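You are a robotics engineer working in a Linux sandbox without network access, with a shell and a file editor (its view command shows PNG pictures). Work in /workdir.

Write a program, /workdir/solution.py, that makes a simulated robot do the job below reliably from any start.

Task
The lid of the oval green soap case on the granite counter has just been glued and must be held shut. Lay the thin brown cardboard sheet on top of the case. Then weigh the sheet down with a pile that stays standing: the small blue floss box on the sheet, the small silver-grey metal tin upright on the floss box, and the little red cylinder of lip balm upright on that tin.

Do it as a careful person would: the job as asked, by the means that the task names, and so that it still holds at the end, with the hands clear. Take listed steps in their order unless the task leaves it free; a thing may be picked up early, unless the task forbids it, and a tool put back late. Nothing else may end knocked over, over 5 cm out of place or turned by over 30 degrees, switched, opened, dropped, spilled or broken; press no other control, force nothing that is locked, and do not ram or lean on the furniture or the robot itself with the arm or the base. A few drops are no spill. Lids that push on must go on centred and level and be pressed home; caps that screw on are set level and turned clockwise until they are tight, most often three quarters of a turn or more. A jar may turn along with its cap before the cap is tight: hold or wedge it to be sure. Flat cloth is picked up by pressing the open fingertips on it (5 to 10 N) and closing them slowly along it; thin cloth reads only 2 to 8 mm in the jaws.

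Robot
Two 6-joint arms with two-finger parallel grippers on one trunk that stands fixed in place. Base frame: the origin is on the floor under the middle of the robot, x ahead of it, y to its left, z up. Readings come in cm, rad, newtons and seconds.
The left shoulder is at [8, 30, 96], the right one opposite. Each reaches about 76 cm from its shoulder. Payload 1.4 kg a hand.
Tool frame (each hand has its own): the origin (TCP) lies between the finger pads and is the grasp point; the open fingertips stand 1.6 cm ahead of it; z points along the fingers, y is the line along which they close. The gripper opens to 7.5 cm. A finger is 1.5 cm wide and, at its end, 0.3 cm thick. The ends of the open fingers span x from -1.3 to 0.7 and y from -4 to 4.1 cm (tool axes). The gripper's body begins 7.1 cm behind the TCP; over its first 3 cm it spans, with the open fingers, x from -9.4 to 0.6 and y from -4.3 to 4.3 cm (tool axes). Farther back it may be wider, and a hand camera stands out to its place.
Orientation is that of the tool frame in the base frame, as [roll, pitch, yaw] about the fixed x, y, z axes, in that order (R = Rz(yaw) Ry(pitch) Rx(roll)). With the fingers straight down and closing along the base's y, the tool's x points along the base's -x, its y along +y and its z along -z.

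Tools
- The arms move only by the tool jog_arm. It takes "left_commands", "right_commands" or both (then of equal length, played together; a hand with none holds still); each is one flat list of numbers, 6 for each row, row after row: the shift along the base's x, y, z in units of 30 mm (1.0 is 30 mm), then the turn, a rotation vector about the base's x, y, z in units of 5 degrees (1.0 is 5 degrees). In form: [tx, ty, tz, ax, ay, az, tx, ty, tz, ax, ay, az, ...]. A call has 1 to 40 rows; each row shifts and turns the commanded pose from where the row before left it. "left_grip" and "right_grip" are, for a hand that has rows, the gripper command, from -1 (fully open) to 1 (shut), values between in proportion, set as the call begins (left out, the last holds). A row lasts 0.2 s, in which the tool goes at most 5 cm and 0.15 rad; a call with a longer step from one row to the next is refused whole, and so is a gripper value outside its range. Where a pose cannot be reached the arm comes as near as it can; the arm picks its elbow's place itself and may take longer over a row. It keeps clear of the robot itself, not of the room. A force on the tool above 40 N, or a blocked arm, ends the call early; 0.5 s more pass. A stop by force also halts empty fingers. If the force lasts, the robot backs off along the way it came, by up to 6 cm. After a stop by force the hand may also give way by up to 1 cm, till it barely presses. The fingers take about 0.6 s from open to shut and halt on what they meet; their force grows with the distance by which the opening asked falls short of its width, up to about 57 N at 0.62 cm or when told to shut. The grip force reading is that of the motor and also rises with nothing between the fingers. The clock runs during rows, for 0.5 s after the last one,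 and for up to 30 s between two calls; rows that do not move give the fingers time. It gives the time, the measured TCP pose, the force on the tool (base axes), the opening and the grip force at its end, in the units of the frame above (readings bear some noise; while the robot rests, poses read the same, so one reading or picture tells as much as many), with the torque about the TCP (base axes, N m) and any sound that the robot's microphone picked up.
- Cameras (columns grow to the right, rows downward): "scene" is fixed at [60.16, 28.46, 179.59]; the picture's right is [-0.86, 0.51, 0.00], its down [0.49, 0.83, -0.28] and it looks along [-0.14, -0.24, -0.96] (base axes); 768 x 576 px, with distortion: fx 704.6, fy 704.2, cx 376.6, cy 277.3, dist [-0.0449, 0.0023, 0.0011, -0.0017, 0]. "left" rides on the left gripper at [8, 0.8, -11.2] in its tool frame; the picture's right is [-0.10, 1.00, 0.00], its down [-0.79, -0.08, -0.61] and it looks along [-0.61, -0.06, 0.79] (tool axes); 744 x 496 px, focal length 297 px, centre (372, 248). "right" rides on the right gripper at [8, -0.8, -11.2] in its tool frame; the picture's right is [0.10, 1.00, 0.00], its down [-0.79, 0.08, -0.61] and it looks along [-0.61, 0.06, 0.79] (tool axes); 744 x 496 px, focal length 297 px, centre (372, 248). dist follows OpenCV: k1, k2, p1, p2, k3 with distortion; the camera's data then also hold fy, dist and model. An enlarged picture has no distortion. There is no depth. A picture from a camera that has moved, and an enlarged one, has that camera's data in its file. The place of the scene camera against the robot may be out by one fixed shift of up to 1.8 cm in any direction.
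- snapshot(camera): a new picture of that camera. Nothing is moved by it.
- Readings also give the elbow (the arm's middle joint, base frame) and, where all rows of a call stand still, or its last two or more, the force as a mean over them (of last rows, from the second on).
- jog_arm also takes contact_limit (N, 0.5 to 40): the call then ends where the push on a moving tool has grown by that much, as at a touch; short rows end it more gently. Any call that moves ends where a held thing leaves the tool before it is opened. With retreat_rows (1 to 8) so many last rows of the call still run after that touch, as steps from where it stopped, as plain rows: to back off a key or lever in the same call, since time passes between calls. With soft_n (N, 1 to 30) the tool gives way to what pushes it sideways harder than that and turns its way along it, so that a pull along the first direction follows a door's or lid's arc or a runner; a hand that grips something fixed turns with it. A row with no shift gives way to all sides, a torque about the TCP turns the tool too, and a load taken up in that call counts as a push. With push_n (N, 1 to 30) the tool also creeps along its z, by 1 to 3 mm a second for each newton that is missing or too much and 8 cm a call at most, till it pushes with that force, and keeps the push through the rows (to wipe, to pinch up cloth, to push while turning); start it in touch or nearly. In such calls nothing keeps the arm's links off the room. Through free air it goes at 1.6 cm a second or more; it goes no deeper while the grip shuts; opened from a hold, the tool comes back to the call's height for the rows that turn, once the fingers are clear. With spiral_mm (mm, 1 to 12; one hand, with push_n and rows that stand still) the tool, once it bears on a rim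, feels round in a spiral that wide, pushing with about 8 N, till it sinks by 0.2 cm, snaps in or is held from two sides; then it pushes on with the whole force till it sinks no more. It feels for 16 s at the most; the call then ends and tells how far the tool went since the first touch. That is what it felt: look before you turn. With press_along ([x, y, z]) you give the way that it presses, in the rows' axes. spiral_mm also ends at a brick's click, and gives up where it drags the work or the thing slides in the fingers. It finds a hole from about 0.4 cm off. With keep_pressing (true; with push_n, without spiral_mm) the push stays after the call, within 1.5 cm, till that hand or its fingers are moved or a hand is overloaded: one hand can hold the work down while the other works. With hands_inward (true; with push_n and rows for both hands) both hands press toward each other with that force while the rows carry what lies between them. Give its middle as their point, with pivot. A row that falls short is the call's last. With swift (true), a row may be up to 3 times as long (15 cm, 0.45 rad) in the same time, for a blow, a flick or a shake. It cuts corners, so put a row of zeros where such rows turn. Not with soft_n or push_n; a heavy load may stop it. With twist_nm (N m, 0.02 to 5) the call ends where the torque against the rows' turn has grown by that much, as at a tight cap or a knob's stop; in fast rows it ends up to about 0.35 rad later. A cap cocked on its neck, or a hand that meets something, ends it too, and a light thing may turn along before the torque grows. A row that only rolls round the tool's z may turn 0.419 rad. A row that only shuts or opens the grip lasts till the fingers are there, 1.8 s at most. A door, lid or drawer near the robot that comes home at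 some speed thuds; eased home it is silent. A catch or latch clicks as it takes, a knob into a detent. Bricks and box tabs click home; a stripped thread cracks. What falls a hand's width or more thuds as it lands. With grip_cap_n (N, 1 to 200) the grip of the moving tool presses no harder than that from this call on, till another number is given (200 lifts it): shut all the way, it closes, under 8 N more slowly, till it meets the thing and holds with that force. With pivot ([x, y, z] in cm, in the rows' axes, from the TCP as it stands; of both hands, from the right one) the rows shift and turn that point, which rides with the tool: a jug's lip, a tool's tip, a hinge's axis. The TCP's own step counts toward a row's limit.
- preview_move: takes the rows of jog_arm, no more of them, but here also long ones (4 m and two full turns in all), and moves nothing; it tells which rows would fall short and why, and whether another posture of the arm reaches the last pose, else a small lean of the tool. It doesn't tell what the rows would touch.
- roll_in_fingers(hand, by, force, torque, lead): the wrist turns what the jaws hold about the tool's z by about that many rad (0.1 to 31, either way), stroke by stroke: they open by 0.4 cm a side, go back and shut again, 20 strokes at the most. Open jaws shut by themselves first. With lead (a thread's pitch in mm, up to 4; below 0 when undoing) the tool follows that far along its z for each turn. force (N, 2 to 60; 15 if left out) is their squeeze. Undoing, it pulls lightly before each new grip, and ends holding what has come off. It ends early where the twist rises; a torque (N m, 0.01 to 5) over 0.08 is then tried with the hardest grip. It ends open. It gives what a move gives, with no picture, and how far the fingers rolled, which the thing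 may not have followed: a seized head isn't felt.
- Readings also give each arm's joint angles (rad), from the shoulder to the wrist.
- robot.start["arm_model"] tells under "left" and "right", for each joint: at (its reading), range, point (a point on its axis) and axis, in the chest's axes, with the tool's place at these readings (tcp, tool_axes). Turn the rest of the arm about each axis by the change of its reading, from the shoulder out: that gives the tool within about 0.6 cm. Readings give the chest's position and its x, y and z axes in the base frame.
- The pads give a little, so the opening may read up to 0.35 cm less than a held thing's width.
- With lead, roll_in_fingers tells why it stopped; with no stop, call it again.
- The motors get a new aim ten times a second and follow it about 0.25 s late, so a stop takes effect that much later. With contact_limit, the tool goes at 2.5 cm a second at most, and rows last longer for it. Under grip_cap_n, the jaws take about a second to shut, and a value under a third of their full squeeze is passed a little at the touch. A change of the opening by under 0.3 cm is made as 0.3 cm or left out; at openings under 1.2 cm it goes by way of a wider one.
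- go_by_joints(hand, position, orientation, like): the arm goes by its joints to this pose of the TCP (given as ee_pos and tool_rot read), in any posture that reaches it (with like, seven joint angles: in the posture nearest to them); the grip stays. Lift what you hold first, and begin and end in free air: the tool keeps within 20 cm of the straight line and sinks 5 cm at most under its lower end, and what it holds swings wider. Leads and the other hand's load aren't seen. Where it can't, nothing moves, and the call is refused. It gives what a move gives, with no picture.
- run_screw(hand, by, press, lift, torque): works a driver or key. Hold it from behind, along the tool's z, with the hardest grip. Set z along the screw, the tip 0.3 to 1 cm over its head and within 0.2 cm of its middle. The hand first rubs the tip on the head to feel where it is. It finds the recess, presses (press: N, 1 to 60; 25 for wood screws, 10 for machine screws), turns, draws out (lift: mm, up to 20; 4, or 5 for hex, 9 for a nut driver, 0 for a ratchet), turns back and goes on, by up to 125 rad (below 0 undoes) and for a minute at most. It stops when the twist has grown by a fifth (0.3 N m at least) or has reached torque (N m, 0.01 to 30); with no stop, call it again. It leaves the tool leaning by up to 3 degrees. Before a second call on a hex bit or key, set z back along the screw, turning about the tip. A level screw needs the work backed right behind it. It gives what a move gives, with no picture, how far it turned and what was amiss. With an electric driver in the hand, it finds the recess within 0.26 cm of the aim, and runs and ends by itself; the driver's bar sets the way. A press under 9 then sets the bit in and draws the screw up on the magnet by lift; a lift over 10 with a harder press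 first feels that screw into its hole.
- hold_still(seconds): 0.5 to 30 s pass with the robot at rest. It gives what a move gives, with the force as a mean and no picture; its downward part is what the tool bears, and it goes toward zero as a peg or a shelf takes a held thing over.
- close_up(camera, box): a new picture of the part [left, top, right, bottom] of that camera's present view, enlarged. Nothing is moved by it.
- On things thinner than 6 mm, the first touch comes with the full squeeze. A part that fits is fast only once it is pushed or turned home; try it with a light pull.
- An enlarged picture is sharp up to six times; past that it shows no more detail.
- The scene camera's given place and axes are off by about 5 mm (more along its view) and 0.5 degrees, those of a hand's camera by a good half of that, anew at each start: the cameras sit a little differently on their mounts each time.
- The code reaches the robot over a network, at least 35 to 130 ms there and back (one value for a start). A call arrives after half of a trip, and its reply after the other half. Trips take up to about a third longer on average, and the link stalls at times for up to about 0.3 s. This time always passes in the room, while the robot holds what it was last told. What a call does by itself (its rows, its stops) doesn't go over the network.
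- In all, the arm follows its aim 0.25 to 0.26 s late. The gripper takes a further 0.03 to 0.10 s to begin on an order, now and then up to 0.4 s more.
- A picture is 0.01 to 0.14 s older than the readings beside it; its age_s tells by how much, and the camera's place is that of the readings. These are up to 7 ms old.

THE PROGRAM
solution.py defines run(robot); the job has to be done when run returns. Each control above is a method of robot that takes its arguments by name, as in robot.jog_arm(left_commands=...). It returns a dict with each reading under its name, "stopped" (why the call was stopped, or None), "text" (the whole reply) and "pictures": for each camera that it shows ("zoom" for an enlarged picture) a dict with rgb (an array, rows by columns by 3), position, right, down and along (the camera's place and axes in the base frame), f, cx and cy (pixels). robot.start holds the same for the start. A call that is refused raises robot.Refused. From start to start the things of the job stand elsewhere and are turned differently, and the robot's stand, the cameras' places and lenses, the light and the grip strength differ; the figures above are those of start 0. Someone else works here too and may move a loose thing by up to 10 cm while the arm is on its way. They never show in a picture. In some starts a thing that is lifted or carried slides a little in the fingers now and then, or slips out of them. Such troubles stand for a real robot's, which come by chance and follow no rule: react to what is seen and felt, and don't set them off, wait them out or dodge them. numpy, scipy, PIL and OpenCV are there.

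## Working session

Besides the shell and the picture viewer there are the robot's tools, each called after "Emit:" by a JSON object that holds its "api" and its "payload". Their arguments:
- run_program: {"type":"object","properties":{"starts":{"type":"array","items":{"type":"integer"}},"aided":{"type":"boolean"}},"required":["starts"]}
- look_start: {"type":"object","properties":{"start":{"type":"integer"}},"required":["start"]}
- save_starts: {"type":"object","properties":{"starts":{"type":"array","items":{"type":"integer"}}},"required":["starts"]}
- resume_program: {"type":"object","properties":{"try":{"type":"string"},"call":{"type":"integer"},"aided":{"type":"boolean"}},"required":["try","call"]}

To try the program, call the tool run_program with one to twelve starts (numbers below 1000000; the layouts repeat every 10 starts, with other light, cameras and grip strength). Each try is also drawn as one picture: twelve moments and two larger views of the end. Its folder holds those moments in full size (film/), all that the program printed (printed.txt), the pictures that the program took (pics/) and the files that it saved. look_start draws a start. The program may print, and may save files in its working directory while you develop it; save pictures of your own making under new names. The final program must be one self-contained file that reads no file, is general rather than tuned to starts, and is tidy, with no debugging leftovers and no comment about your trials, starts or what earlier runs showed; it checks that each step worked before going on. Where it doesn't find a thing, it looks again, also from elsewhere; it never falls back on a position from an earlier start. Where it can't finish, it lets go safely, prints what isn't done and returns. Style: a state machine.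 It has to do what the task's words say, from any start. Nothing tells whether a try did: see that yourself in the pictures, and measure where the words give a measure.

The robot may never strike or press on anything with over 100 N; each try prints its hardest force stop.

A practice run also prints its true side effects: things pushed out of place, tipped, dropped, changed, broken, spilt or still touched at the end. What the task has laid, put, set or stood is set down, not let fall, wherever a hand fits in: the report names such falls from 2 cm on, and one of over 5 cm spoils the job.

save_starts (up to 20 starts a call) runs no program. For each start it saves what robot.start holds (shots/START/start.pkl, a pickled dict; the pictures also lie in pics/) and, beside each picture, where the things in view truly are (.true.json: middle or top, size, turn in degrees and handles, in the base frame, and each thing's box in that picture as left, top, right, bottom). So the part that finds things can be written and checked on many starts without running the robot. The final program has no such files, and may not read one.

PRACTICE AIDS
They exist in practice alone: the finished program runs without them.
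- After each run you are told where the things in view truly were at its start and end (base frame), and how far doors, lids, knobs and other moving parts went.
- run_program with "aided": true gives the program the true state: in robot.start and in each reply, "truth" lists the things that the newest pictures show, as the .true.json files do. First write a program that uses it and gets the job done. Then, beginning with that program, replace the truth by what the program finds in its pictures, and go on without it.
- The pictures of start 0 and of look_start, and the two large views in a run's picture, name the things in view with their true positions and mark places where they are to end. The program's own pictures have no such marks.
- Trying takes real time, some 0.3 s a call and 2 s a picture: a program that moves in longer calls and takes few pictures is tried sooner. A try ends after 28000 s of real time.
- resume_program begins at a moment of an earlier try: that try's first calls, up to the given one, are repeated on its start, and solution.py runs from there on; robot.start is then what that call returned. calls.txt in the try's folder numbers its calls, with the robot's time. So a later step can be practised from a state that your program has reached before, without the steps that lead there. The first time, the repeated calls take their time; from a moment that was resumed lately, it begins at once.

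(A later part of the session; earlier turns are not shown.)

```bash
cd /workdir && cat src/50_planning.py
```

```text
# ---------------------------------------------------------------- planning

STANDOFF = 7.0
HOVER = 3.5
CRAMPED = -1.8


class Room:
    """The counter, and the poses of the things that rest on it or on the pile."""

    PLINTH = block((-8, 17), (-42, 42), (78, 85.5))
    CLUTTER_HEIGHT = 20.0

    def __init__(self, counter):
        self.counter, self.poses = counter, {}

    def solids(self, without=()):
        return [(thing.solid, pose) for thing, pose in self.poses.items() if thing not in without]

    def from_things(self, points, without=(), far=6.0):
        out = np.full(points.shape[:-1], far)
        for solid, pose in self.solids(without):
            near = np.linalg.norm(points - pose(solid.middle), axis=-1) < solid.radius + far
            out[near] = np.minimum(out[near], solid.distance(pose.inverse()(points[near])))
        return out

    def from_furniture(self, points):
        counter = self.counter
        wall = np.maximum(counter.left - points[..., 1], counter.front - 5 - points[..., 0])
        clutter = np.maximum(counter.from_clutter(points), points[..., 2] - counter.z - self.CLUTTER_HEIGHT)
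        slab = counter.slab.distance(counter.corner.inverse()(points))
        return np.minimum.reduce([wall, clutter, slab, self.PLINTH.distance(points)])

    def clearance(self, tools, skin, without=()):
        """The room that each point of a hand has to spare at each of an array of tool poses."""
        points, margins = tools(skin[0]), skin[1]
        return np.minimum(self.from_things(points, without), self.from_furniture(points)) - margins

    def having(self, thing, pose):
        """The room as it would be with a thing at another pose, or without it."""
        other = Room(self.counter)
        other.poses = {key: value for key, value in {**self.poses, thing: pose}.items() if value is not None}
        return other

    def top_of(self, thing):
        return self.poses[thing](thing.size[2] * UP)

    def bears(self, support):
        """Whether something rests on a thing."""
        feet = np.array([np.r_[pose(thing.solid.middle)[:2], pose(thing.solid.corners)[:, 2].min() - 0.2]
                         for thing, pose in self.poses.items()])
        return np.any(support.solid.distance(self.poses[support].inverse()(feet)) < 0.1 * (feet[:, 2] > self.counter.z))

    def stacked(self):
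        """How many things of the pile, from the case up, stand as they should."""
        for count, (support, thing) in enumerate(zip(PILE, PILE[1:]), 1):
            if support not in self.poses or thing not in self.poses or self.poses[thing].tilt > 0.1:
                return count
            offset = self.poses[thing].p - self.top_of(support)
            if np.hypot(*offset[:2]) > min(1.6, support.size[0] / 4) or abs(offset[2]) > 0.5:
                return count
        return len(PILE)

    def spots(self, thing):
        """Places, close together, at which a thing may have come to rest: on the counter or on another thing."""
        spots = [self.counter.spots()]
        for support, pose in self.poses.items():
            if pose.tilt < 0.1:
                xs, ys = combinations(*(np.arange(1.3 - half, half - 1.2, 0.6) for half in support.size[:2] / 2))
                spots.append(pose(np.c_[xs, ys, np.full(len(xs), support.size[2])]))
        spots = np.concatenate(spots)
        cluttered = (self.counter.from_clutter(spots) < 0.5) & (thing in self.counter.identified)
        return spots[(self.from_things(spots + 0.25 * UP) > 0) & ~cluttered]

    def free_spots(self, thing, count):
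        """Places on the counter at which a thing could stand by itself within easy reach, the best first."""
        counter, spots = self.counter, self.counter.spots()
        radius = np.hypot(*thing.size[:2]) / 2
        from_edge = np.minimum.reduce([spots[:, 0] - counter.front, spots[:, 1] - counter.right,
                                       counter.from_basin(spots)]) - radius
        from_others = np.minimum.reduce([self.from_things(spots + 2 * UP, [thing], 15.0), counter.left - spots[:, 1],
                                         counter.from_clutter(spots) - 1]) - radius
        merits = (np.minimum(from_others, 7) + np.minimum(from_edge, 2) - 0.3 * (spots[:, 0] - counter.front)
                  + 0.2 * np.minimum(np.linalg.norm(spots - self.poses.get(CASE, ORIGIN).p, axis=1), 25))
        out = []
        for k in np.argsort(-merits):
            if min(from_edge[k], from_others[k]) > 0.7 and all(np.linalg.norm(spots[k] - spot) > 3 for spot in out):
                out.append(spots[k])
        return out[:count]


def route(arm, room, goal, wanted=2.5):
    """Postures by which an arm gets to a goal posture, well clear of everything and with its load kept low."""
    skin = arm.skin(arm.opening, arm.load)
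    ends = arm.forward(np.array([arm.posture, goal]))
    spare = room.clearance(ends, skin).min(1)
    lifts, backs = combinations((0, 2, 4, 7, 10, 14), (0, 4, 9))
    layers = [arm.posture[None]]
    for share in (0, 0.5, 1):
        seed = arm.posture + share * (goal - arm.posture)
        place = ends.p[0] + share * (ends.p[1] - ends.p[0])
        places = place + np.outer(lifts, UP) - np.outer(backs, level(heading(place - arm.shoulder)))
        layers.append(arm.solve(Pose(places, np.tile(arm.forward(seed).R, (len(places), 1, 1))), seed)[0])
    layers.append(goal[None])

    def effort(before, after):
        i, j = combinations(range(len(before)), range(len(after)))
        start, stop = arm.forward(before).at(i), arm.forward(after).at(j)
        cost = span(start.twist_to(stop))
        if arm.load:
            counter, way = room.counter, np.linspace(start.p, stop.p, 5)
            exposed = ~counter.on_top(way, 2.0) | (counter.from_basin(way) < 3.0)
            cost *= 1 + (0.1 * (way[..., 2] - counter.z) + 2.0 * exposed).mean(0)
        return cost.reshape(len(before), -1)

    @cache
    def risk(layer, i, j):
        before, after = layers[layer][i], layers[layer + 1][j]
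        length = span(arm.forward(before).twist_to(arm.forward(after)))
        tools = arm.forward(np.linspace(before, after, 2 + int(length / 1.5)))
        away = np.linalg.norm(tools.p[:, None] - ends.p, axis=-1)
        clear = room.clearance(tools, skin).min(1)
        if np.any(clear < np.minimum(0, (spare - 0.1 + 0.1 * away).min(1))):
            return np.inf
        return 15 * length * np.maximum(np.minimum(wanted, (spare + 0.4 * away).min(1)) - clear, 0).mean()

    efforts = [effort(before, after) for before, after in zip(layers, layers[1:])]
    totals = efforts[0][0, :, None, None] + efforts[1][:, :, None] + efforts[2] + efforts[3][:, 0]
    best, chosen = np.inf, None
    for flat in np.argsort(totals, axis=None):
        cost, nodes = totals.flat[flat], (0, *np.unravel_index(flat, totals.shape), 0)
        if cost > best - 2:
            break
        for layer in (0, 3, 1, 2):
            cost += risk(layer, nodes[layer], nodes[layer + 1]) if cost < best else 0
        if cost < best:
            best, chosen = cost, nodes
    if chosen is None:
        raise Trouble(f"the {arm.side} arm has no clear way")
    return np.array([layer[k] for layer, k in zip(layers, chosen)])


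def backed(tools, share=1.0):
    return tools.shifted(-share * STANDOFF * tools.R[..., 2])


def opening_for(thing):
    return 5.0 if thing is SHEET else min(WIDEST, thing.size[0] + 2.4)


def holds(thing, toppled):
    """Tool poses in a thing's frame by which to hold it, in arrays that come to the same once it is held."""
    if thing is SHEET:
        half_x, half_y, half_z = thing.size / 2
        edges = [((x, -half_y, half_z), 90 * DEG) for x in (-7.5, -5, 0, 5, 7.5)] + [((-half_x, 0, half_z), 0.0)]
        ends, backs = combinations((0, np.pi), (0.0, 0.3, 0.6))
        for (place, inward), skew, roll in product(edges, (-20, -10, 0, 10, 20), (-90, 90)):
            tools = aimed(place - np.outer(backs, level(inward)), inward + skew * DEG + 0 * ends, 90 * DEG, roll * DEG)
            yield standing((0, 0, 0), ends) @ tools
    else:
        yaws = np.arange(0, 360, 10 if thing.round else 90) * DEG
        pitches = np.arange(60, 101, 5) if toppled else np.arange(20, 86, 5)
        ends = (ORIGIN, thing.flip) if toppled else (ORIGIN,)
        for (height, back), pitch, end in product(thing.grips, pitches * DEG, ends):
            back = max(back, 2.3 - thing.size[0] / 2) if toppled else back
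            yield end @ aimed(height * UP - back * level(yaws), yaws, pitch)


def seated(thing, seat):
    """How a thing sits in the tool once the fingers have shut on it: in their middle, a flat one square to them.

    Of its two ends, the one that is easier to set down counts as its foot.
    """
    axis = seat.R[:, 2]
    if thing is SHEET:
        seat = ORIGIN.twisted(np.r_[0, 0, 0, np.cross(axis, (0, np.sign(axis[1]), 0))]) @ seat
    elif axis @ (1, 0, 0.5) > 0:
        seat = seat @ thing.flip
    return seat.shifted((0, -seat(thing.solid.middle)[1], 0))


def leaned(poses, yaws, lean, rise):
    """Poses tipped down toward `yaws` and raised."""
    return poses.twisted(np.c_[np.outer(rise, UP), np.cross(UP, level(yaws)) * lean[:, None]])


def rate(arm, room, thing, tools):
    """How well an arm can come to each tool pose, work the fingers there and leave; minus infinity: not at all."""
    merits = np.full(len(tools.p), -np.inf)
    skin = arm.skin(opening_for(thing))
    tips = skin[0][:, 2] > -0.5
    ahead = tools.R[..., 2] + tools.R[..., 0] * tools.R[:, 2, 2:]
    askew = 1 - np.cos(heading(tools.p - arm.shoulder) - heading(ahead))
    live = np.nonzero(askew < 1.2)[0]
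    clear = np.full((len(live), len(tips)), np.inf)
    for share in (0, 1, 0.6, 0.3):
        clear = np.minimum(clear, room.clearance(backed(tools.at(live), share), skin, [thing]))
        free = (clear.min(1) > -0.4) & (clear[:, tips].min(1) > -0.1)
        live, clear = live[free], clear[free]
        if not len(live):
            return merits
    tools = tools.at(live)
    postures, slack = arm.solve(tools, arm.facing(tools))
    for other in (backed(tools), tools.shifted(2 * UP)):
        slack = np.minimum(slack, arm.solve(other, postures)[1] + 0.05)
    strain = (0.5 * np.exp(-clear[:, tips].min(1) / 0.4) + np.exp(-clear[:, ~tips].min(1) / 0.7)
              + 4 * np.maximum(-clear.min(1), 0) + np.exp(-np.abs(slack) / 0.2) + 0.3 * askew[live])
    merits[live] = np.where(slack > 0.02, -strain, -np.inf)
    return merits


def best_pick(arm, room, thing, group):
    """Merit and tool pose of the best way to take up a thing by one of a group of holds, and how it will sit."""
    k, lean = combinations(range(len(group.p)), np.array([3, 6, 9, 12] if thing is SHEET else [0]) * DEG)
    tools = room.poses[thing] @ group.at(k)
    tools = leaned(tools, heading(tools.R[..., 2]), lean, np.minimum(10 * lean, 0.9))
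    beyond = np.maximum(np.abs(group.p[k]) - thing.solid.corners.max(0), 0).sum(1)
    merits = rate(arm, room, thing, tools) - 4 * lean - beyond
    best = merits.argmax()
    return merits[best], tools.at(best), seated(thing, group.at(k[best]).inverse())


def best_place(arm, room, thing, spot, seat, rest=ORIGIN):
    """Merit and pose of the best way for a thing, which sits in the tool at `seat`, to touch down on a spot."""
    if thing is SHEET:
        leans, edge, price = (3, 6, 9, 12), 3.5 if spot[2] > room.counter.z + 1 else 7.0, 4
    else:
        leans, edge, price = (0, -5, 5, -10, 10), thing.size[0] / 2, 8
    swing, lean = combinations(np.arange(-50, 51, 10) * DEG, np.array(leans) * DEG)
    yaws = heading(spot - arm.shoulder) + swing
    goals = standing(spot, yaws - heading((rest @ seat.inverse()).R[:, 2]))
    goals = leaned(goals, yaws, lean, edge * np.abs(np.sin(lean))) @ rest
    merits = rate(arm, room, thing, goals @ seat.inverse()) - price * np.abs(lean)
    merits[room.from_things(goals(thing.solid.skin) + 0.5 * UP, [thing]).min(1) < 0] = -np.inf
    return merits.max(), goals.at(merits.argmax())


# A thing is taken with the tool at `pick`, sits in it at `seat`, and touches down on its `spot` in the pose `goal`.
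Plan = namedtuple("Plan", "merit arm thing pick seat goal spot")
NO_PLAN = Plan(-np.inf, *[None] * 6)


def plan_move(arms, room, thing, spot):
    """The best plan to bring a thing to a spot."""
    best = NO_PLAN
    if room.bears(thing):
        return best
    for arm, group in product(arms, list(holds(thing, room.poses[thing].tilt > 1))):
        merit, pick, seat = best_pick(arm, room, thing, group)
        if thing is not SHEET:
            hold = seat.inverse()
            merit -= 0.6 * abs(130 * DEG - hold.tilt) + 0.2 * np.hypot(*hold.p[:2]) + hold.p[2] / thing.size[2] - 0.6
        if merit > best.merit:
            place_merit, goal = best_place(arm, room, thing, spot, seat)
            if merit + place_merit > best.merit:
                best = Plan(merit + place_merit, arm, thing, pick, seat, goal, spot)
    return best


def plan_step(arms, room, thing, spot, movable, cramped):
    """A plan to bring a thing to its spot or, if that is too cramped, to set one of the `movable` things aside first."""
    chosen = plan_move(arms, room, thing, spot)
    best = chosen.merit
    for mover in movable if best <= cramped else ():
        if mover is thing or plan_move(arms, room.having(mover, None), thing, spot).merit > best + 0.6:
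            for aside in room.free_spots(mover, 8):
                first = plan_move(arms, room, mover, aside)
                if 0.5 * first.merit - 0.6 > best:
                    merit = 0.5 * first.merit + plan_move(arms, room.having(mover, first.goal), thing, spot).merit - 0.4
                    if merit > best:
                        best, chosen = merit, first
    return chosen


def plan_landing(plan, room, spots):
    """A plan renewed for the load as it sits: upright on one of the spots, else aside, if need be as it hangs."""
    arm, (thing, seat) = plan.arm, plan.arm.load
    asides = room.free_spots(thing, 8)
    as_it_hangs = thing.resting((arm.pose @ seat).R)
    for rest, spot in [*product([ORIGIN], spots + asides), *product([as_it_hangs], asides)]:
        merit, goal = best_place(arm, room, thing, spot, seat, rest)
        if merit > -np.inf:
            return plan._replace(seat=seat, goal=goal, spot=spot)
    raise Trouble(f"there is no place for the {thing.name}")


def lift_off(arm, room):
    """The shift that lifts a load and takes it away from whatever stands close by."""
    points, margins = arm.skin(arm.opening, arm.load)
    shifts = np.r_[[(0, 0, 0)], 1.5 * level(np.arange(8) * 45 * DEG)] + 2 * UP
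    way = arm.pose(points) + np.multiply.outer((0.3, 0.6, 1.0), shifts)[:, :, None]
    clear = np.minimum(room.from_things(way) - margins, 1.0).min(-1).sum(0)
    crowded = (room.from_furniture(way[-1]) - margins).min(-1) < 0
    return shifts[np.argmax(clear - 5 * crowded - 0.2 * np.linalg.norm(shifts, axis=1))]
```

```bash
cd /workdir && cat src/60_job.py
```

```text
# ---------------------------------------------------------------- the scene camera

class Overhead:
    """The scene camera: whole pictures, close-ups, and the search for things in them."""

    def __init__(self, robot, arms):
        self.robot, self.arms = robot, arms
        self.whole = View(robot.start["pictures"]["scene"])

    def look(self):
        self.whole = View(self.robot.snapshot(camera="scene")["pictures"]["scene"])
        return self.whole

    def zoom(self, low, high):
        """A close-up that takes in the pixels from `low` to `high`."""
        size = np.array(self.whole.size)
        box = size * np.clip(np.max((high - low + 16) / size), 1 / 6, 1)
        corner = np.clip((low + high - box) / 2, 0, size - box)
        return View(self.robot.close_up(camera="scene", box=np.r_[corner, corner + box].astype(int).tolist())
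                    ["pictures"]["zoom"])

    def close_up(self, thing, pose):
        pixels = self.whole.project(pose(thing.solid.corners))
        return self.zoom(pixels.min(0) - 10, pixels.max(0) + 10)

    def blockers(self, room, thing):
        return room.solids([thing]) + [part for arm in self.arms for part in arm.bulk() + arm.held()]

    def glance(self, room, thing):
        """The fit, in the last whole picture, of a thing at its known place."""
        return fit_resting(self.whole, thing, room.poses[thing], self.blockers(room, thing))

    def check(self, room, thing, pose, rise=0.0):
        """The fit, in a close-up, of a thing that rests at about `pose`."""
        return fit_resting(self.close_up(thing, pose), thing, pose, self.blockers(room, thing), rise=rise)

    def search(self, room, thing, rise=0.0):
        """The pose of a thing, wherever and however it rests, or None."""
        blockers, view, found = self.blockers(room, thing), None, []
        for rough in search(self.whole, thing, room.spots(thing), blockers)[:5]:
            if view is None or not view.shows(view.project(rough.pose(thing.solid.corners))).all():
                if found:
                    continue
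                view = self.close_up(thing, rough.pose)
            fit = fit_resting(view, thing, rough.pose, blockers, rise=rise)
            found += [fit] if fit.good else []
        return max(found, key=lambda fit: likeness(view, thing, fit)).pose if found else None

    def map_room(self):
        """Map the counter from close-ups. Its height follows from how large the sheet looks."""
        room = Room(Counter([self.look()], COUNTER_HEIGHT, (28, -25), (100, 70)))
        sheet = self.search(room, SHEET, rise=1.5)
        if sheet is None:
            raise Trouble("the cardboard sheet is not to be seen")
        rough = room.counter
        xs, ys = combinations((rough.front, rough.front + 40), (rough.right, rough.left))
        pixels = self.whole.project(np.c_[xs, ys, np.full(4, rough.z)])
        low, high = np.maximum(pixels.min(0), 0), np.minimum(pixels.max(0), self.whole.size)
        half = (high - low) / 2
        tiles = [self.zoom(low + half * k, low + half * k + half) for k in np.array([(0, 0), (0, 1), (1, 0), (1, 1)])]
        room = Room(Counter([self.whole] + tiles, sheet.p[2], (rough.front - 10, rough.right - 10), (100, 70)))
        room.poses[SHEET] = sheet
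        room.counter.fit_edges(self.whole, room.poses.items())
        return room


# ---------------------------------------------------------------- the job

COUNTER_HEIGHT = 86.0
SQUEEZE = 16.0
MOST_SETBACKS = 12
MOST_STEPS = 200


def slid(seat, other, tolerance):
    change = seat.twist_to(other)
    return np.linalg.norm(change[:3]) > tolerance or np.linalg.norm(change[3:]) > 6 * DEG


class State(Enum):
    UNFOLD = auto()
    MAP = auto()
    CALIBRATE = auto()
    SURVEY = auto()
    SEARCH = auto()
    PLAN = auto()
    REACH = auto()
    GRASP = auto()
    CARRY = auto()
    ALIGN = auto()
    SET_DOWN = auto()
    RELEASE = auto()
    RECOVER = auto()
    GIVE_UP = auto()
    DONE = auto()


class Job:
    """The state machine. Each state is the method of that name, which returns the next state or raises Trouble."""

    def __init__(self, robot):
        self.robot = robot
        self.arms = [Arm(robot, side) for side in ("left", "right")]
        self.overhead = Overhead(robot, self.arms)
        self.room = self.source = self.landing = None
        self.task, self.restart = NO_PLAN, State.UNFOLD
        self.screened = set()
        self.steps = self.setbacks = self.detours = 0

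    def run(self):
        state = State.UNFOLD
        while state is not State.DONE:
            self.steps += 1
            if self.steps > MOST_STEPS or self.setbacks == MOST_SETBACKS:
                state = State.GIVE_UP
            try:
                state = getattr(self, state.name.lower())()
            except (Trouble, self.robot.Refused) as trouble:
                print(f"{state.name}: {trouble}")
                self.setbacks += 1
                state = State.RECOVER

    # ---- moving

    def way_to(self, arm, goal, exact=True):
        """Postures that bring the tool through free air to a pose, or, if that need not be exact, near it."""
        postures, slack = arm.solve(goal.at(None), arm.facing(goal.at(None)))
        if exact and slack[0] < 0:
            raise Trouble(f"the {arm.side} arm can't reach there")
        return route(arm, self.room, postures[0])

    def haul(self, goal):
        """Take the load to a tool pose, with a look after each short leg. Stop early if it has slid."""
        arm, seat = self.task.arm, self.task.arm.load[1]
        way = arm.trace(self.way_to(arm, goal, exact=False), 1.0)
        for leg in np.array_split(way[1:], 1 + len(way) // 13):
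            arm.follow(np.r_[[arm.posture], leg], 1.5)
            self.watch(self.check_load())
            if slid(seat, arm.load[1], 0.5):
                return False
        return True

    def rest_posture(self, arm):
        rest = aimed([arm.shoulder * [1, 1, 0] + (18, 0, COUNTER_HEIGHT + 16)], [0.0], 30 * DEG)
        return arm.solve(rest, arm.facing(rest))[0][0]

    def parked(self, arm):
        return np.abs(arm.posture - self.rest_posture(arm)).max() < 0.2

    def park(self, arm):
        """Take an empty hand away, by a wide berth while the place of something isn't known."""
        if not arm.load and not self.parked(arm):
            arm.follow(route(arm, self.room, self.rest_posture(arm), 6.0 if self.missing() else 2.5), 2.5)

    def lookouts(self, arm):
        """Postures, high over the counter's front, from which a hand's camera sees much of the granite."""
        counter, side = self.room.counter, np.sign(arm.shoulder[1])
        xs, ys, swings, pitches, rolls = combinations((-6, 0, 6), (4, 12, 20, 30, 40), (-20, 0, 20), (35, 55),
                                                      (-40, 0, 40, 90 * side))
        places = np.c_[counter.front + xs, counter.right + ys, np.full(len(xs), counter.z + 17)]
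        tools = aimed(places, heading(places - arm.shoulder) + swings * DEG, pitches * DEG, rolls * DEG)
        postures, slack = arm.solve(tools, arm.facing(tools))
        clear = self.room.clearance(tools, arm.skin(WIDEST)).min(1)
        granite = counter.grid(25)[counter.granite[::25, ::25] > 0]
        seen = (tools @ arm.mount).inverse()(granite)
        x, y, depth = np.moveaxis(seen, -1, 0)
        shown = ((np.abs(x) < 1.1 * depth) & (-y < 0.75 * depth) & (y < 0.1 * depth) & (depth < 45)).sum(1)
        return postures[(slack > 0.15) & (clear > 4.5) & (shown > 50)]

    def look_from(self, arm, posture):
        arm.follow(route(arm, self.room, posture, wanted=4.5), 2.5)
        return self.look(arm)

    # ---- seeing

    def look(self, arm):
        """A picture from a hand, whose true pose is learnt from it where it shows the granite."""
        view = arm.look()
        arm.locate(view, self.room.counter, self.room.solids())
        return view

    def missing(self):
        held = [arm.load[0] for arm in self.arms if arm.load]
        return [thing for thing in PILE if thing not in self.room.poses and thing not in held]

    def note(self, thing, pose):
        """Take down where a thing is, or that this isn't known."""
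        self.room = self.room.having(thing, pose)
        if pose and thing not in self.room.counter.identified:
            self.room.counter.identify(self.overhead.whole, thing, pose)

    def find_things(self):
        """Check the known places from the top down, and search for whatever isn't there."""
        self.overhead.look()
        self.screened.clear()
        for thing in reversed(PILE):
            if thing in self.room.poses and not self.room.bears(thing):
                fit = self.overhead.check(self.room, thing, self.room.poses[thing])
                if fit.good or fit.visible > 0.5:
                    self.note(thing, fit.pose if fit.good else None)
        for thing in self.missing():
            self.note(thing, self.overhead.search(self.room, thing))

    def blockers(self, arm, view, things=()):
        """What may hide things from a hand's camera."""
        counter = self.room.counter
        edge = [(counter.slab, counter.corner)] if view.pose.p[2] < counter.z + 0.5 else []
        return self.room.solids(things) + arm.jaws() + edge

    def sight(self, arm, view, things):
        """Fit a group of resting things in a hand's view; the fit is that of the first."""
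        group = [(thing, self.room.poses[thing]) for thing in things]
        thing, pose = group[0]
        free = freedom((0.4, 0.4, 0.2), (0, 0, 0.03 * (len(things) == 1 and thing.shows_yaw(pose))))
        return fit_outline(group, [view], free, self.blockers(arm, view, things) + arm.held())

    def watch(self, view):
        """The things' fits in the working hand's view, after making sure that none of them has been moved."""
        self.overhead.look()
        near = {thing: self.sight(self.task.arm, view, [thing]) for thing in self.room.poses}
        for thing in near.keys() - self.screened:
            fits = near[thing], self.overhead.glance(self.room, thing)
            if any(fit.gone for fit in fits) and not any(fit.good for fit in fits):
                raise Trouble(f"the {thing.name} is no longer where it was")
        return near

    def aim(self):
        """Correct the planned grip by where the hand's camera sees the thing; whether it does."""
        thing = self.task.thing
        fit = self.watch(self.look(self.task.arm))[thing]
        if fit.good and thing is not SHEET:
            self.task = self.task._replace(pick=fit.pose @ self.room.poses[thing].inverse() @ self.task.pick)
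            self.room.poses[thing] = fit.pose
        return fit.good or thing is SHEET

    def check_load(self):
        """A view from the working hand, by which is seen how its load sits in the fingers by now."""
        arm = self.task.arm
        view, (thing, seat), tool = self.look(arm), arm.load, arm.pose
        if arm.empty:
            raise Trouble(f"the {thing.name} is not in the fingers")
        if thing is SHEET:
            blockers = [part for other in self.arms for part in other.bulk()]
            fit = fit_load(self.overhead.close_up(thing, tool @ seat), thing, tool, seat, blockers)
        else:
            fit = fit_load(view, thing, tool, seat, self.blockers(arm, view))
        if fit.good:
            arm.load = thing, tool.inverse() @ fit.pose
        return view

    def on_pile(self):
        return self.task.spot[2] > self.room.counter.z + 1

    def target(self):
        """The tool pose, by a new look at the load and the pile, at which the load just rests on its spot."""
        arm, goal = self.task.arm, self.task.goal
        view = self.check_load()
        self.watch(view)
        if self.on_pile() and self.task.thing is not SHEET:
            pile = PILE[:PILE.index(self.task.thing)][:-3:-1]
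            fit = self.sight(arm, view, pile)
            if fit.good:
                goal = goal.shifted(fit.pose.p - self.room.poses[pile[0]].p)
        return goal @ arm.load[1].inverse()

    # ---- states

    def unfold(self):
        """Take the arms out of the scene camera's way."""
        for arm in self.arms:
            if arm.pose.p[2] < COUNTER_HEIGHT + 8:
                arm.slide(np.array([-3, 0, 9.5, 0, -10 * DEG, 0]), 2.0)
            arm.follow(np.array([arm.posture, self.rest_posture(arm)]), 2.5)
            arm.find_fingers()
        self.restart = State.MAP
        return State.MAP

    def map(self):
        self.room = self.overhead.map_room()
        self.note(SHEET, self.room.poses[SHEET])
        self.find_things()
        self.restart = State.CALIBRATE
        return State.CALIBRATE

    def calibrate(self):
        """Look at the granite from wherever a hand's true pose is least known, till it is known everywhere."""
        for arm in self.arms:
            postures = self.lookouts(arm)
            for _ in range(min(9, len(postures) - 1)):
                doubts = arm.doubt(postures)
                if doubts.max() < 0.42:
                    break
                k = np.argmax(doubts + 10 * (np.abs(postures[:, 5]) < 0.5) * (doubts > 2))
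                self.look_from(arm, postures[k])
                postures = np.delete(postures, k, 0)
            self.park(arm)
            if not len(postures) or np.median(arm.doubt(postures)) > 0.6:
                raise Trouble(f"the {arm.side} hand can't tell where it is")
        self.restart = State.SURVEY
        return State.SURVEY

    def survey(self):
        for arm in self.arms:
            self.park(arm)
        self.find_things()
        return State.SEARCH if self.missing() else State.PLAN

    def search(self):
        """Put back any load, and look with the hands' cameras for what the scene camera doesn't show."""
        if any(arm.load for arm in self.arms):
            self.task = self.task._replace(spot=self.source)
            return State.CARRY
        for arm in self.arms:
            for posture in np.random.default_rng(self.setbacks).permutation(self.lookouts(arm))[:3]:
                view = self.look_from(arm, posture)
                for thing in self.missing():
                    fits = search(view, thing, self.room.spots(thing), self.blockers(arm, view))
                    if fits and fits[0].good:
                        self.note(thing, fits[0].pose)
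                        self.screened.add(thing)
                if not self.missing():
                    self.park(arm)
                    return State.PLAN
            self.park(arm)
        raise Trouble("not to be seen: " + ", ".join(thing.name for thing in self.missing()))

    def plan(self):
        stacked = self.room.stacked()
        if stacked == len(PILE):
            return State.DONE
        thing, spot = PILE[stacked], self.room.top_of(PILE[stacked - 1])
        if any(arm.load for arm in self.arms):
            self.task = self.task._replace(spot=spot if thing is self.task.thing else self.source)
            return State.CARRY
        cramped = CRAMPED if thing is not SHEET and self.detours < 3 else -np.inf
        self.task = plan_step(self.arms, self.room, thing, spot, PILE[max(stacked, 2):], cramped)
        if self.task is NO_PLAN:
            raise Trouble(f"no hand can bring the {thing.name} to the pile")
        return State.REACH

    def reach(self):
        """Come before the thing with open fingers, and aim them by the hand's camera."""
        arm = self.task.arm
        arm.open(opening_for(self.task.thing))
        high = backed(self.task.pick)
        high = high.shifted(UP * max(0, self.room.counter.z + 11 - high.p[2]))
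        arm.follow(self.way_to(arm, high, exact=False), 2.5)
        self.aim()
        arm.follow(self.way_to(arm, backed(self.task.pick)), 2.0)
        seen = self.aim()
        arm.settle(backed(self.task.pick, 0.55), 0.25)
        if not self.aim() and not seen:
            raise Trouble(f"the hand's camera doesn't show the {self.task.thing.name}")
        arm.settle(self.task.pick)
        return State.GRASP

    def grasp(self):
        arm, thing = self.task.arm, self.task.thing
        self.aim()
        arm.settle(self.task.pick)
        arm.shut(SQUEEZE)
        pose = self.room.poses.pop(thing)
        arm.load = thing, seated(thing, arm.pose.inverse() @ pose)
        self.source = pose(thing.solid.middle) * [1, 1, 0] + self.room.counter.z * UP
        arm.settle(arm.pose.shifted(lift_off(arm, self.room)), 0.6)
        self.check_load()
        return State.CARRY

    def carry(self):
        """Bring the load, as it sits in the fingers by now, over its spot."""
        self.task = plan_landing(self.task, self.room, [self.task.spot])
        arrived = self.haul((self.task.goal @ self.task.seat.inverse()).shifted(HOVER * UP))
        return State.ALIGN if arrived else State.CARRY

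    def align(self):
        """Bring the load level and close over its spot."""
        arm = self.task.arm
        for height in (1.6, 1.0, 1.0, 1.0, 1.0):
            self.landing = self.target()
            if slid(self.task.seat, arm.load[1], 2.0):
                return State.CARRY
            miss = arm.pose.twist_to(self.landing)
            if np.hypot(*miss[:2]) < 0.3 and np.hypot(*miss[3:5]) < 2.5 * DEG and miss[2] > -1.9:
                break
            arm.settle(self.landing.shifted(height * UP), 0.25)
        return State.SET_DOWN

    def set_down(self):
        """Lower the load till it is seen to touch."""
        arm = self.task.arm
        for _ in range(3):
            arm.lower(self.landing)
            self.landing = self.target()
            miss = arm.pose.twist_to(self.landing)
            if np.hypot(*miss[:2]) > 0.8 or np.hypot(*miss[3:5]) > 8 * DEG:
                break
            if miss[2] > -0.45:
                return State.RELEASE
        raise Trouble(f"the {self.task.thing.name} has not come down on its spot")

    def release(self):
        arm = self.task.arm
        thing, seat = arm.load
        pose = arm.pose @ seat
        arm.open(arm.opening + 0.8)
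        arm.open(opening_for(thing))
        arm.load = None
        self.note(thing, standing(self.task.spot, heading(pose.R[:, 0])) if pose.tilt < 0.3 else pose)
        self.detours += not self.on_pile()
        arm.slide(arm.pose.twist_to(backed(arm.pose)))
        self.look(arm)
        return State.SURVEY

    def recover(self):
        """Back away from whatever went wrong. A load waits over the place that it came from."""
        arm = self.task.arm
        if arm and not self.parked(arm):
            if arm.empty:
                arm.load = None
                arm.open(opening_for(self.task.thing))
            arm.slide(np.r_[2 * UP if arm.load else UP - 0.7 * STANDOFF * arm.pose.R[:, 2], 0, 0, 0])
            self.find_things()
            if arm.load:
                self.haul(self.task.pick.shifted(HOVER * UP))
        return self.restart

    def give_up(self):
        """Set down what is held, take the hands away and tell what isn't done."""
        for arm in self.arms if self.room else ():
            with suppress(Trouble, self.robot.Refused):
                if not arm.empty:
                    self.task = self.task._replace(spot=self.source)
                    self.carry()
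                    arm.lower(self.task.goal @ arm.load[1].inverse())
                    self.release()
                self.park(arm)
        print("Not on the pile:", ", ".join(thing.name for thing in PILE[self.room.stacked() if self.room else 1:]))
        return State.DONE


def run(robot):
    Job(robot).run()
```

```bash
cd /workdir && cat dev/debug.py dev/ed.py dev/ev.sh dev/lg.sh dev/t16.py dev/show.py; ls runs | tail -12; for s in 105 109; do echo == $s; dev/ev.sh 014_start$s | head -30; done
```

```text
# ======== dev wrapper
import pickle, time, traceback
np.set_printoptions(precision=2, suppress=True, linewidth=200)
LOG, FITS, STATE = [], [], {'truth': None, 'state': '', 'n': 0}
def say(*a):
    LOG.append(' '.join(str(x) for x in a))
_vinit = View.__init__
def vinit(self, picture):
    _vinit(self, picture); self.picture = picture; self.truth = STATE['truth']; self.call = STATE['n']
View.__init__ = vinit
_fit = fit_outline
def fit_outline(group, views, free, blockers=()):
    f = _fit(group, views, free, blockers)
    v = views[0]; kind = 'hand' if v.size[0] == 744 else 'zoom' if v.K[0, 0] > 900 else 'scene'
    tw = group[0][1].twist_to(f.pose)
    if (kind != 'scene' or f.gone and STATE['state'] not in ('map', 'survey', 'recover')) and f.visible > 0.1:
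        say(f"   fit#{len(FITS)} {kind} {group[0][0].name}x{len(group)} d{tw[:3]} r{np.degrees(tw[3:]).round(1)} e{f.edge:.2f} c{f.colour:.2f} v{f.visible:.2f}{'' if f.good else ' GONE' if f.gone else ' BAD'}")
    FITS.append(dict(state=STATE['state'], kind=kind, picture=v.picture, pose=tuple(v.pose), group=[(t.name, tuple(p)) for t, p in group], free=free,
                     blockers=[(s.corners, tuple(p)) for s, p in blockers], fit=(tuple(f.pose), *f[1:]), truth=v.truth))
    return f
_locate = Arm.locate
def locate(self, view, counter, blockers):
    before, d = self.pose, self.doubt(self.posture)
    ok = _locate(self, view, counter, blockers)
    tw = before.twist_to(self.pose)
    say(f"   locate {self.side} {'ok' if ok else '--'} doubt {d:.2f} d{tw[:3]} r{np.degrees(tw[3:]).round(1)}")
    return ok
Arm.locate = locate
_slide = Arm.slide
def slide(self, twist, step=0.6):
    before = self.pose
    _slide(self, twist, step)
    got = before.twist_to(self.pose)
    say(f"     slide {twist[:3]} {np.degrees(twist[3:]).round(1)} got {got[:3]} {np.degrees(got[3:]).round(1)} F{np.round(STATE['reply'][self.side + '_ft_force']).astype(int)}")
Arm.slide = slide
JOINTS = []
_jog = Arm.jog
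def jog(self, aims, **k):
    before, load = self.posture, self.load
    try: _jog(self, aims, **k)
    except Trouble:
        say(f"   !! at {self.pose.p} opening {self.opening} over counter {self.pose.p[2] - STATE['job'].room.counter.z:.1f}"); raise
    JOINTS.append((self.side, STATE['state'], load and load[0].name, before, aims[-1], self.lead, self.posture))
Arm.jog = jog
_load = fit_load
def fit_load(view, thing, tool, seat, blockers):
    n, m = len(LOG), len(FITS); f = _load(view, thing, tool, seat, blockers); del LOG[n:]; del FITS[m + 1:]
    FITS[m]['fit'] = (tuple(f.pose), *f[1:]); tw = (tool @ seat).twist_to(f.pose); t = [t for t in view.truth or [] if t['name'] == {'tin': 'small tin'}.get(thing.name, thing.name)]
    arm = STATE['job'].task.arm
    say(f"   load#{m} t={STATE['clock']:.0f} at {tool.p.round(1)} d{tw[:3].round(1)} r{np.degrees(np.linalg.norm(tw[3:])):.0f} e{f.edge:.2f} c{f.colour:.2f}{'' if f.good else ' BAD'} tilt {np.degrees(f.pose.tilt):.0f} w{arm.opening} g{STATE['reply'][arm.side + '_gripper_force']}", f"true {t[0]['tilt']} {(f.pose(thing.solid.middle) - t[0]['centre']).round(1)}" if t else '')
    return f
SPENT = {}
class Spy:
    def __init__(self, robot):
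        self.robot, self.start, self.Refused = robot, robot.start, robot.Refused
        STATE['truth'] = robot.start.get('truth')
    def __getattr__(self, name):
        def call(**k):
            t0 = time.time(); r = getattr(self.robot, name)(**k); STATE['n'] += 1; key = name + k.get('camera', '')[:1]; SPENT[key] = SPENT.get(key, np.zeros(2)) + (1, time.time() - t0)
            if r.get('truth') is not None: STATE['truth'] = r['truth']
            if r.get('clock'): STATE['clock'] = r['clock']
            if 'left_ft_force' in r: STATE['reply'] = r
            for word in ('out of reach', 'thud', 'sound', 'heard'):
                if word in r.get('text', ''): say('   !!', STATE['n'], [l for l in r['text'].split('\n') if word in l][0][:200]); break
            if r.get('stopped'): say('   !! stopped', r['stopped'])
            return r
        return call
def wrap(name):
    f = getattr(Job, name)
    def g(self):
        STATE['state'] = name; say(f"{name.upper()} call {STATE['n']} t={STATE.get('clock', 0):.0f}")
        try:
            out = f(self)
        except Trouble as t:
            say('  TROUBLE', t); raise
        t = self.task
        if name == 'plan' and out is not State.DONE: say(f"  {t.thing.name} {t.arm.side} merit {t.merit:.2f} yaw {np.degrees(heading(t.pick.R[:, 2])):.0f} pitch {180 - np.degrees(t.pick.tilt):.0f} spot {t.spot} grip {(self.room.poses[t.thing].inverse() @ t.pick).p if t.thing in self.room.poses else ''}")
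        if name == 'grasp': say(f"  opening {t.arm.opening}")
        return out
    setattr(Job, name, g)
for s in State:
    if hasattr(Job, s.name.lower()): wrap(s.name.lower())
def run(robot):
    t0 = time.time(); job = None
    try:
        job = STATE['job'] = Job(Spy(robot)); job.run()
    except Exception:
        print(traceback.format_exc()[-700:])
    say({k: v.round().tolist() for k, v in SPENT.items()}); open('log.txt', 'w').write('\n'.join(LOG) + '\n')
    pickle.dump(FITS, open('fits.pkl', 'wb')); pickle.dump(JOINTS, open('joints.pkl', 'wb'))
    if job.room: pickle.dump({k: v for k, v in vars(job.room.counter).items() if k not in ('slab', 'corner', 'identified')}, open('counter.pkl', 'wb'))
    print(f"stacked {job.room.stacked() if job.room else 0} setbacks {job.setbacks} detours {job.detours} calls {STATE['n']} real {time.time() - t0:.0f}s")
def sub(path, old, new):
    path='/workdir/src/'+path if '/' not in path else path
    s=open(path).read(); assert s.count(old)==1, (path, s.count(old), old[:80]); open(path,'w').write(s.replace(old,new))
def cut(path, start, stop, new):
    path='/workdir/src/'+path if '/' not in path else path
    s=open(path).read(); assert s.count(start)==1,(path,s.count(start),start); i=s.index(start); j=s.index(stop,i+1) if stop else len(s)
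    open(path,'w').write(s[:i]+new+s[j:])
S,V,C,A,P,J='10_shapes.py','20_vision.py','30_counter.py','40_arm.py','50_planning.py','60_job.py'
#!/bin/sh
# events of runs: slides, troubles, stops
for d in /workdir/runs/$1*/; do echo "== $(basename $d)"; python3 - "$d" <<'PY'
import sys,re
last=''
for l in open(sys.argv[1]+'log.txt'):
    m=re.search(r'load#.* d\[(.*?)\] r(\d+)',l); show=False
    if re.match(r'^[A-Z_]+ call',l): last=l.split()[0]
    if m:
        d=[float(x) for x in m.group(1).split()]; show=max(map(abs,d))>.45 or int(m.group(2))>5 or 'BAD' in l
    if show or '!!' in l or 'TROUBLE' in l or ' merit ' in l: print(re.sub(r' +',' ',(last[:5]+' ' if ' merit ' not in l else '')+l.strip()).replace('0.','.').replace('cardboard ','')[:150])
PY
done
#!/bin/sh
# usage: lg.sh run-prefix from-regex [exclude-regex]
sed -n "/$2/,\$p" /workdir/runs/$1*/log.txt | grep -v "${3:-XXXX}" | sed 's/\([ \[-]\)0\./\1./g; s/\([ecv]\)0\./\1./g; s/  */ /g; s/cardboard //; s/soap //; s/lip //; s/ box//; s/\[ /[/g; s/ \]/]/g' | cut -c1-140
exec(open('/workdir/dev/lib.py').read())
np.set_printoptions(precision=1,suppress=True,linewidth=170)
N={'soap case':'soap box','tin':'small tin'}
def desc(t): return f"y{np.degrees(heading(t.R[:,2])):.0f} p{180-np.degrees(t.tilt):.0f}"
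def setup(s):
    d=pickle.load(open(f'/workdir/shots/{s}/start.pkl','rb')); T={t['name']:t for t in json.load(open(f'/workdir/shots/{s}/pics/000_scene.true.json'))['things']}
    class R: start=d
    arms=[Arm(R,h) for h in('left','right')]
    v=View(d['pictures']['scene']); C=Counter([v],86,(28,-25),(100,70)); S=np.array(T['cardboard sheet']['centre'])
    C.front,C.right,C.left=S[0]-3,S[1]-13.75,S[1]+40; C.corner=standing((C.front,C.right,86)); room=Room(C); C.basin=(S[:2]+(25.9,13.7),16.0)
    g=C.grid()[...,:2]-S[:2]; C.clutter=np.maximum(0,np.min([np.linalg.norm(g-c,axis=-1)-r for c,r in(((4.5,38),2.8),((12,38),2.8),((23,35),6))],0))
    for th in PILE:
        t=T[N.get(th.name,th.name)]; room.poses[th]=standing((*t['centre'][:2],86),t['yaw']*DEG)
    return arms,room,S
if __name__=='__main__' and 't16' in sys.argv[0]:
  for s in map(int,sys.argv[1:]):
    arms,room,S=setup(s); line=f'{s}:'
    while room.stacked()<5:
        k=room.stacked(); spot=room.top_of(PILE[k-1]); t0=time.time()
        p=plan_step(arms,room,PILE[k],spot,PILE[max(2,k):],CRAMPED if k>1 else -np.inf); th=p.thing; t1=time.time()
        if p is NO_PLAN: line+=' | NONE'; break
        a=p.arm; seat=seated(th,p.pick.inverse()@room.poses[th]); pl=p.goal@seat.inverse(); hold=seat.inverse()
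        a.posture=a.solve(aimed([(24,np.sign(a.shoulder[1])*29,102)],[0],30*DEG),a.zero)[0][0]; a.opening=opening_for(th)
        sol=lambda t:a.solve(t.at(None),a.facing(t.at(None)))[0][0]
        r=route(a,room,sol(backed(p.pick))); a.posture=sol(p.pick); a.reading=a.forward(a.posture); a.load=(th,seat); a.opening=th.size[2 if th is SHEET else 0]; del room.poses[th]
        sh=lift_off(a,room); a.posture=sol(p.pick.shifted(sh)); q=plan_landing(p,room,[p.spot]); pl=q.goal@hold; r=route(a,room,sol(pl.shifted(HOVER*UP))); a.load=None
        line+=f" | {'' if p.spot is spot else 'ASIDE '+th.name}{'' if q.spot is p.spot else ' CHANGED'} {a.side[0]} {p.merit:.1f} {hold.p[:2] if th is SHEET else np.r_[hold.p[2],np.hypot(*hold.p[:2])]} {desc(p.pick)} > {desc(pl)} {t1-t0:.0f}s"
        room.poses[th]=standing(q.spot,heading(q.goal.R[:,0]))
    print(line)
exec(open('/workdir/dev/lib.py').read())
ims=[]
for a in sys.argv[1:]:
    run,ks=a.split(':'); F=load(run)
    for k in ks.split(','):
        f=F[int(k.rstrip('mf'))]; g,v,free,bl=unpack(f)
        im=draw(v,g,[g[0][1],Pose(*f['fit'][0])],mask=patches(v,*g[0])[0][1] if 'm' in k else None,zoom=.6 if 'f' in k else None); cv2.putText(im,f'{run}:{k}',(3,14),0,.45,(255,255,255)); ims.append(im)
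sheet(ims)
012_start3
012_start8
013_start0
013_start2
013_start3
013_start8
014_start101
014_start104
014_start105
014_start106
014_start107
014_start109
== 105
== 014_start105
PLAN TROUBLE no hand can bring the sheet to the pile
PLAN TROUBLE no hand can bring the sheet to the pile
PLAN TROUBLE no hand can bring the sheet to the pile
PLAN TROUBLE no hand can bring the sheet to the pile
PLAN TROUBLE no hand can bring the sheet to the pile
PLAN TROUBLE no hand can bring the sheet to the pile
PLAN TROUBLE no hand can bring the sheet to the pile
PLAN TROUBLE no hand can bring the sheet to the pile
PLAN TROUBLE no hand can bring the sheet to the pile
PLAN TROUBLE no hand can bring the sheet to the pile
PLAN TROUBLE no hand can bring the sheet to the pile
PLAN TROUBLE no hand can bring the sheet to the pile
== 109
== 014_start109
sheet right merit -1.63 yaw -1 pitch 78 spot [69.02 -5.38 89.67] grip [-7.5 5. 1.1]
GRASP load#106 t=130 at [48.9 -6.8 89.4] d[ .5 .2 -.1] r0 e.84 c1.00 tilt 12 w.34 g15.5 true 11 [-1.4 -.8 -.3]
floss box left merit -1.69 yaw -11 pitch 85 spot [57.44 5.4 85.67] grip [1.2 . 2.3]
REACH TROUBLE the hand's camera doesn't show the floss box
floss box left merit -1.71 yaw -11 pitch 85 spot [57.44 5.4 85.67] grip [1.2 . 2.3]
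REACH TROUBLE the hand's camera doesn't show the floss box
floss box left merit -1.71 yaw -11 pitch 85 spot [57.44 5.4 85.67] grip [1.2 . 2.3]
REACH TROUBLE the hand's camera doesn't show the floss box
floss box left merit -1.71 yaw -11 pitch 85 spot [57.44 5.4 85.67] grip [1.2 . 2.3]
REACH TROUBLE the hand's camera doesn't show the floss box
floss box left merit -1.71 yaw -11 pitch 85 spot [57.44 5.4 85.67] grip [1.2 . 2.3]
REACH TROUBLE the hand's camera doesn't show the floss box
floss box left merit -1.69 yaw -11 pitch 85 spot [57.44 5.4 85.67] grip [1.2 . 2.3]
REACH TROUBLE the hand's camera doesn't show the floss box
floss box left merit -1.69 yaw -11 pitch 85 spot [57.44 5.4 85.67] grip [1.2 . 2.3]
REACH TROUBLE the hand's camera doesn't show the floss box
floss box left merit -1.71 yaw -11 pitch 85 spot [57.44 5.4 85.67] grip [1.2 . 2.3]
REACH TROUBLE the hand's camera doesn't show the floss box
floss box left merit -1.71 yaw -11 pitch 85 spot [57.44 5.4 85.67] grip [1.2 . 2.3]
REACH TROUBLE the hand's camera doesn't show the floss box
floss box left merit -1.71 yaw -11 pitch 85 spot [57.44 5.4 85.67] grip [ 1.2 -. 2.3]
REACH TROUBLE the hand's camera doesn't show the floss box
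floss box left merit -1.69 yaw -11 pitch 85 spot [57.44 5.4 85.67] grip [1.2 . 2.3]
REACH TROUBLE the hand's camera doesn't show the floss box
floss box left merit -1.69 yaw -11 pitch 85 spot [57.44 5.4 85.67] grip [1.2 . 2.3]
REACH TROUBLE the hand's camera doesn't show the floss box
```

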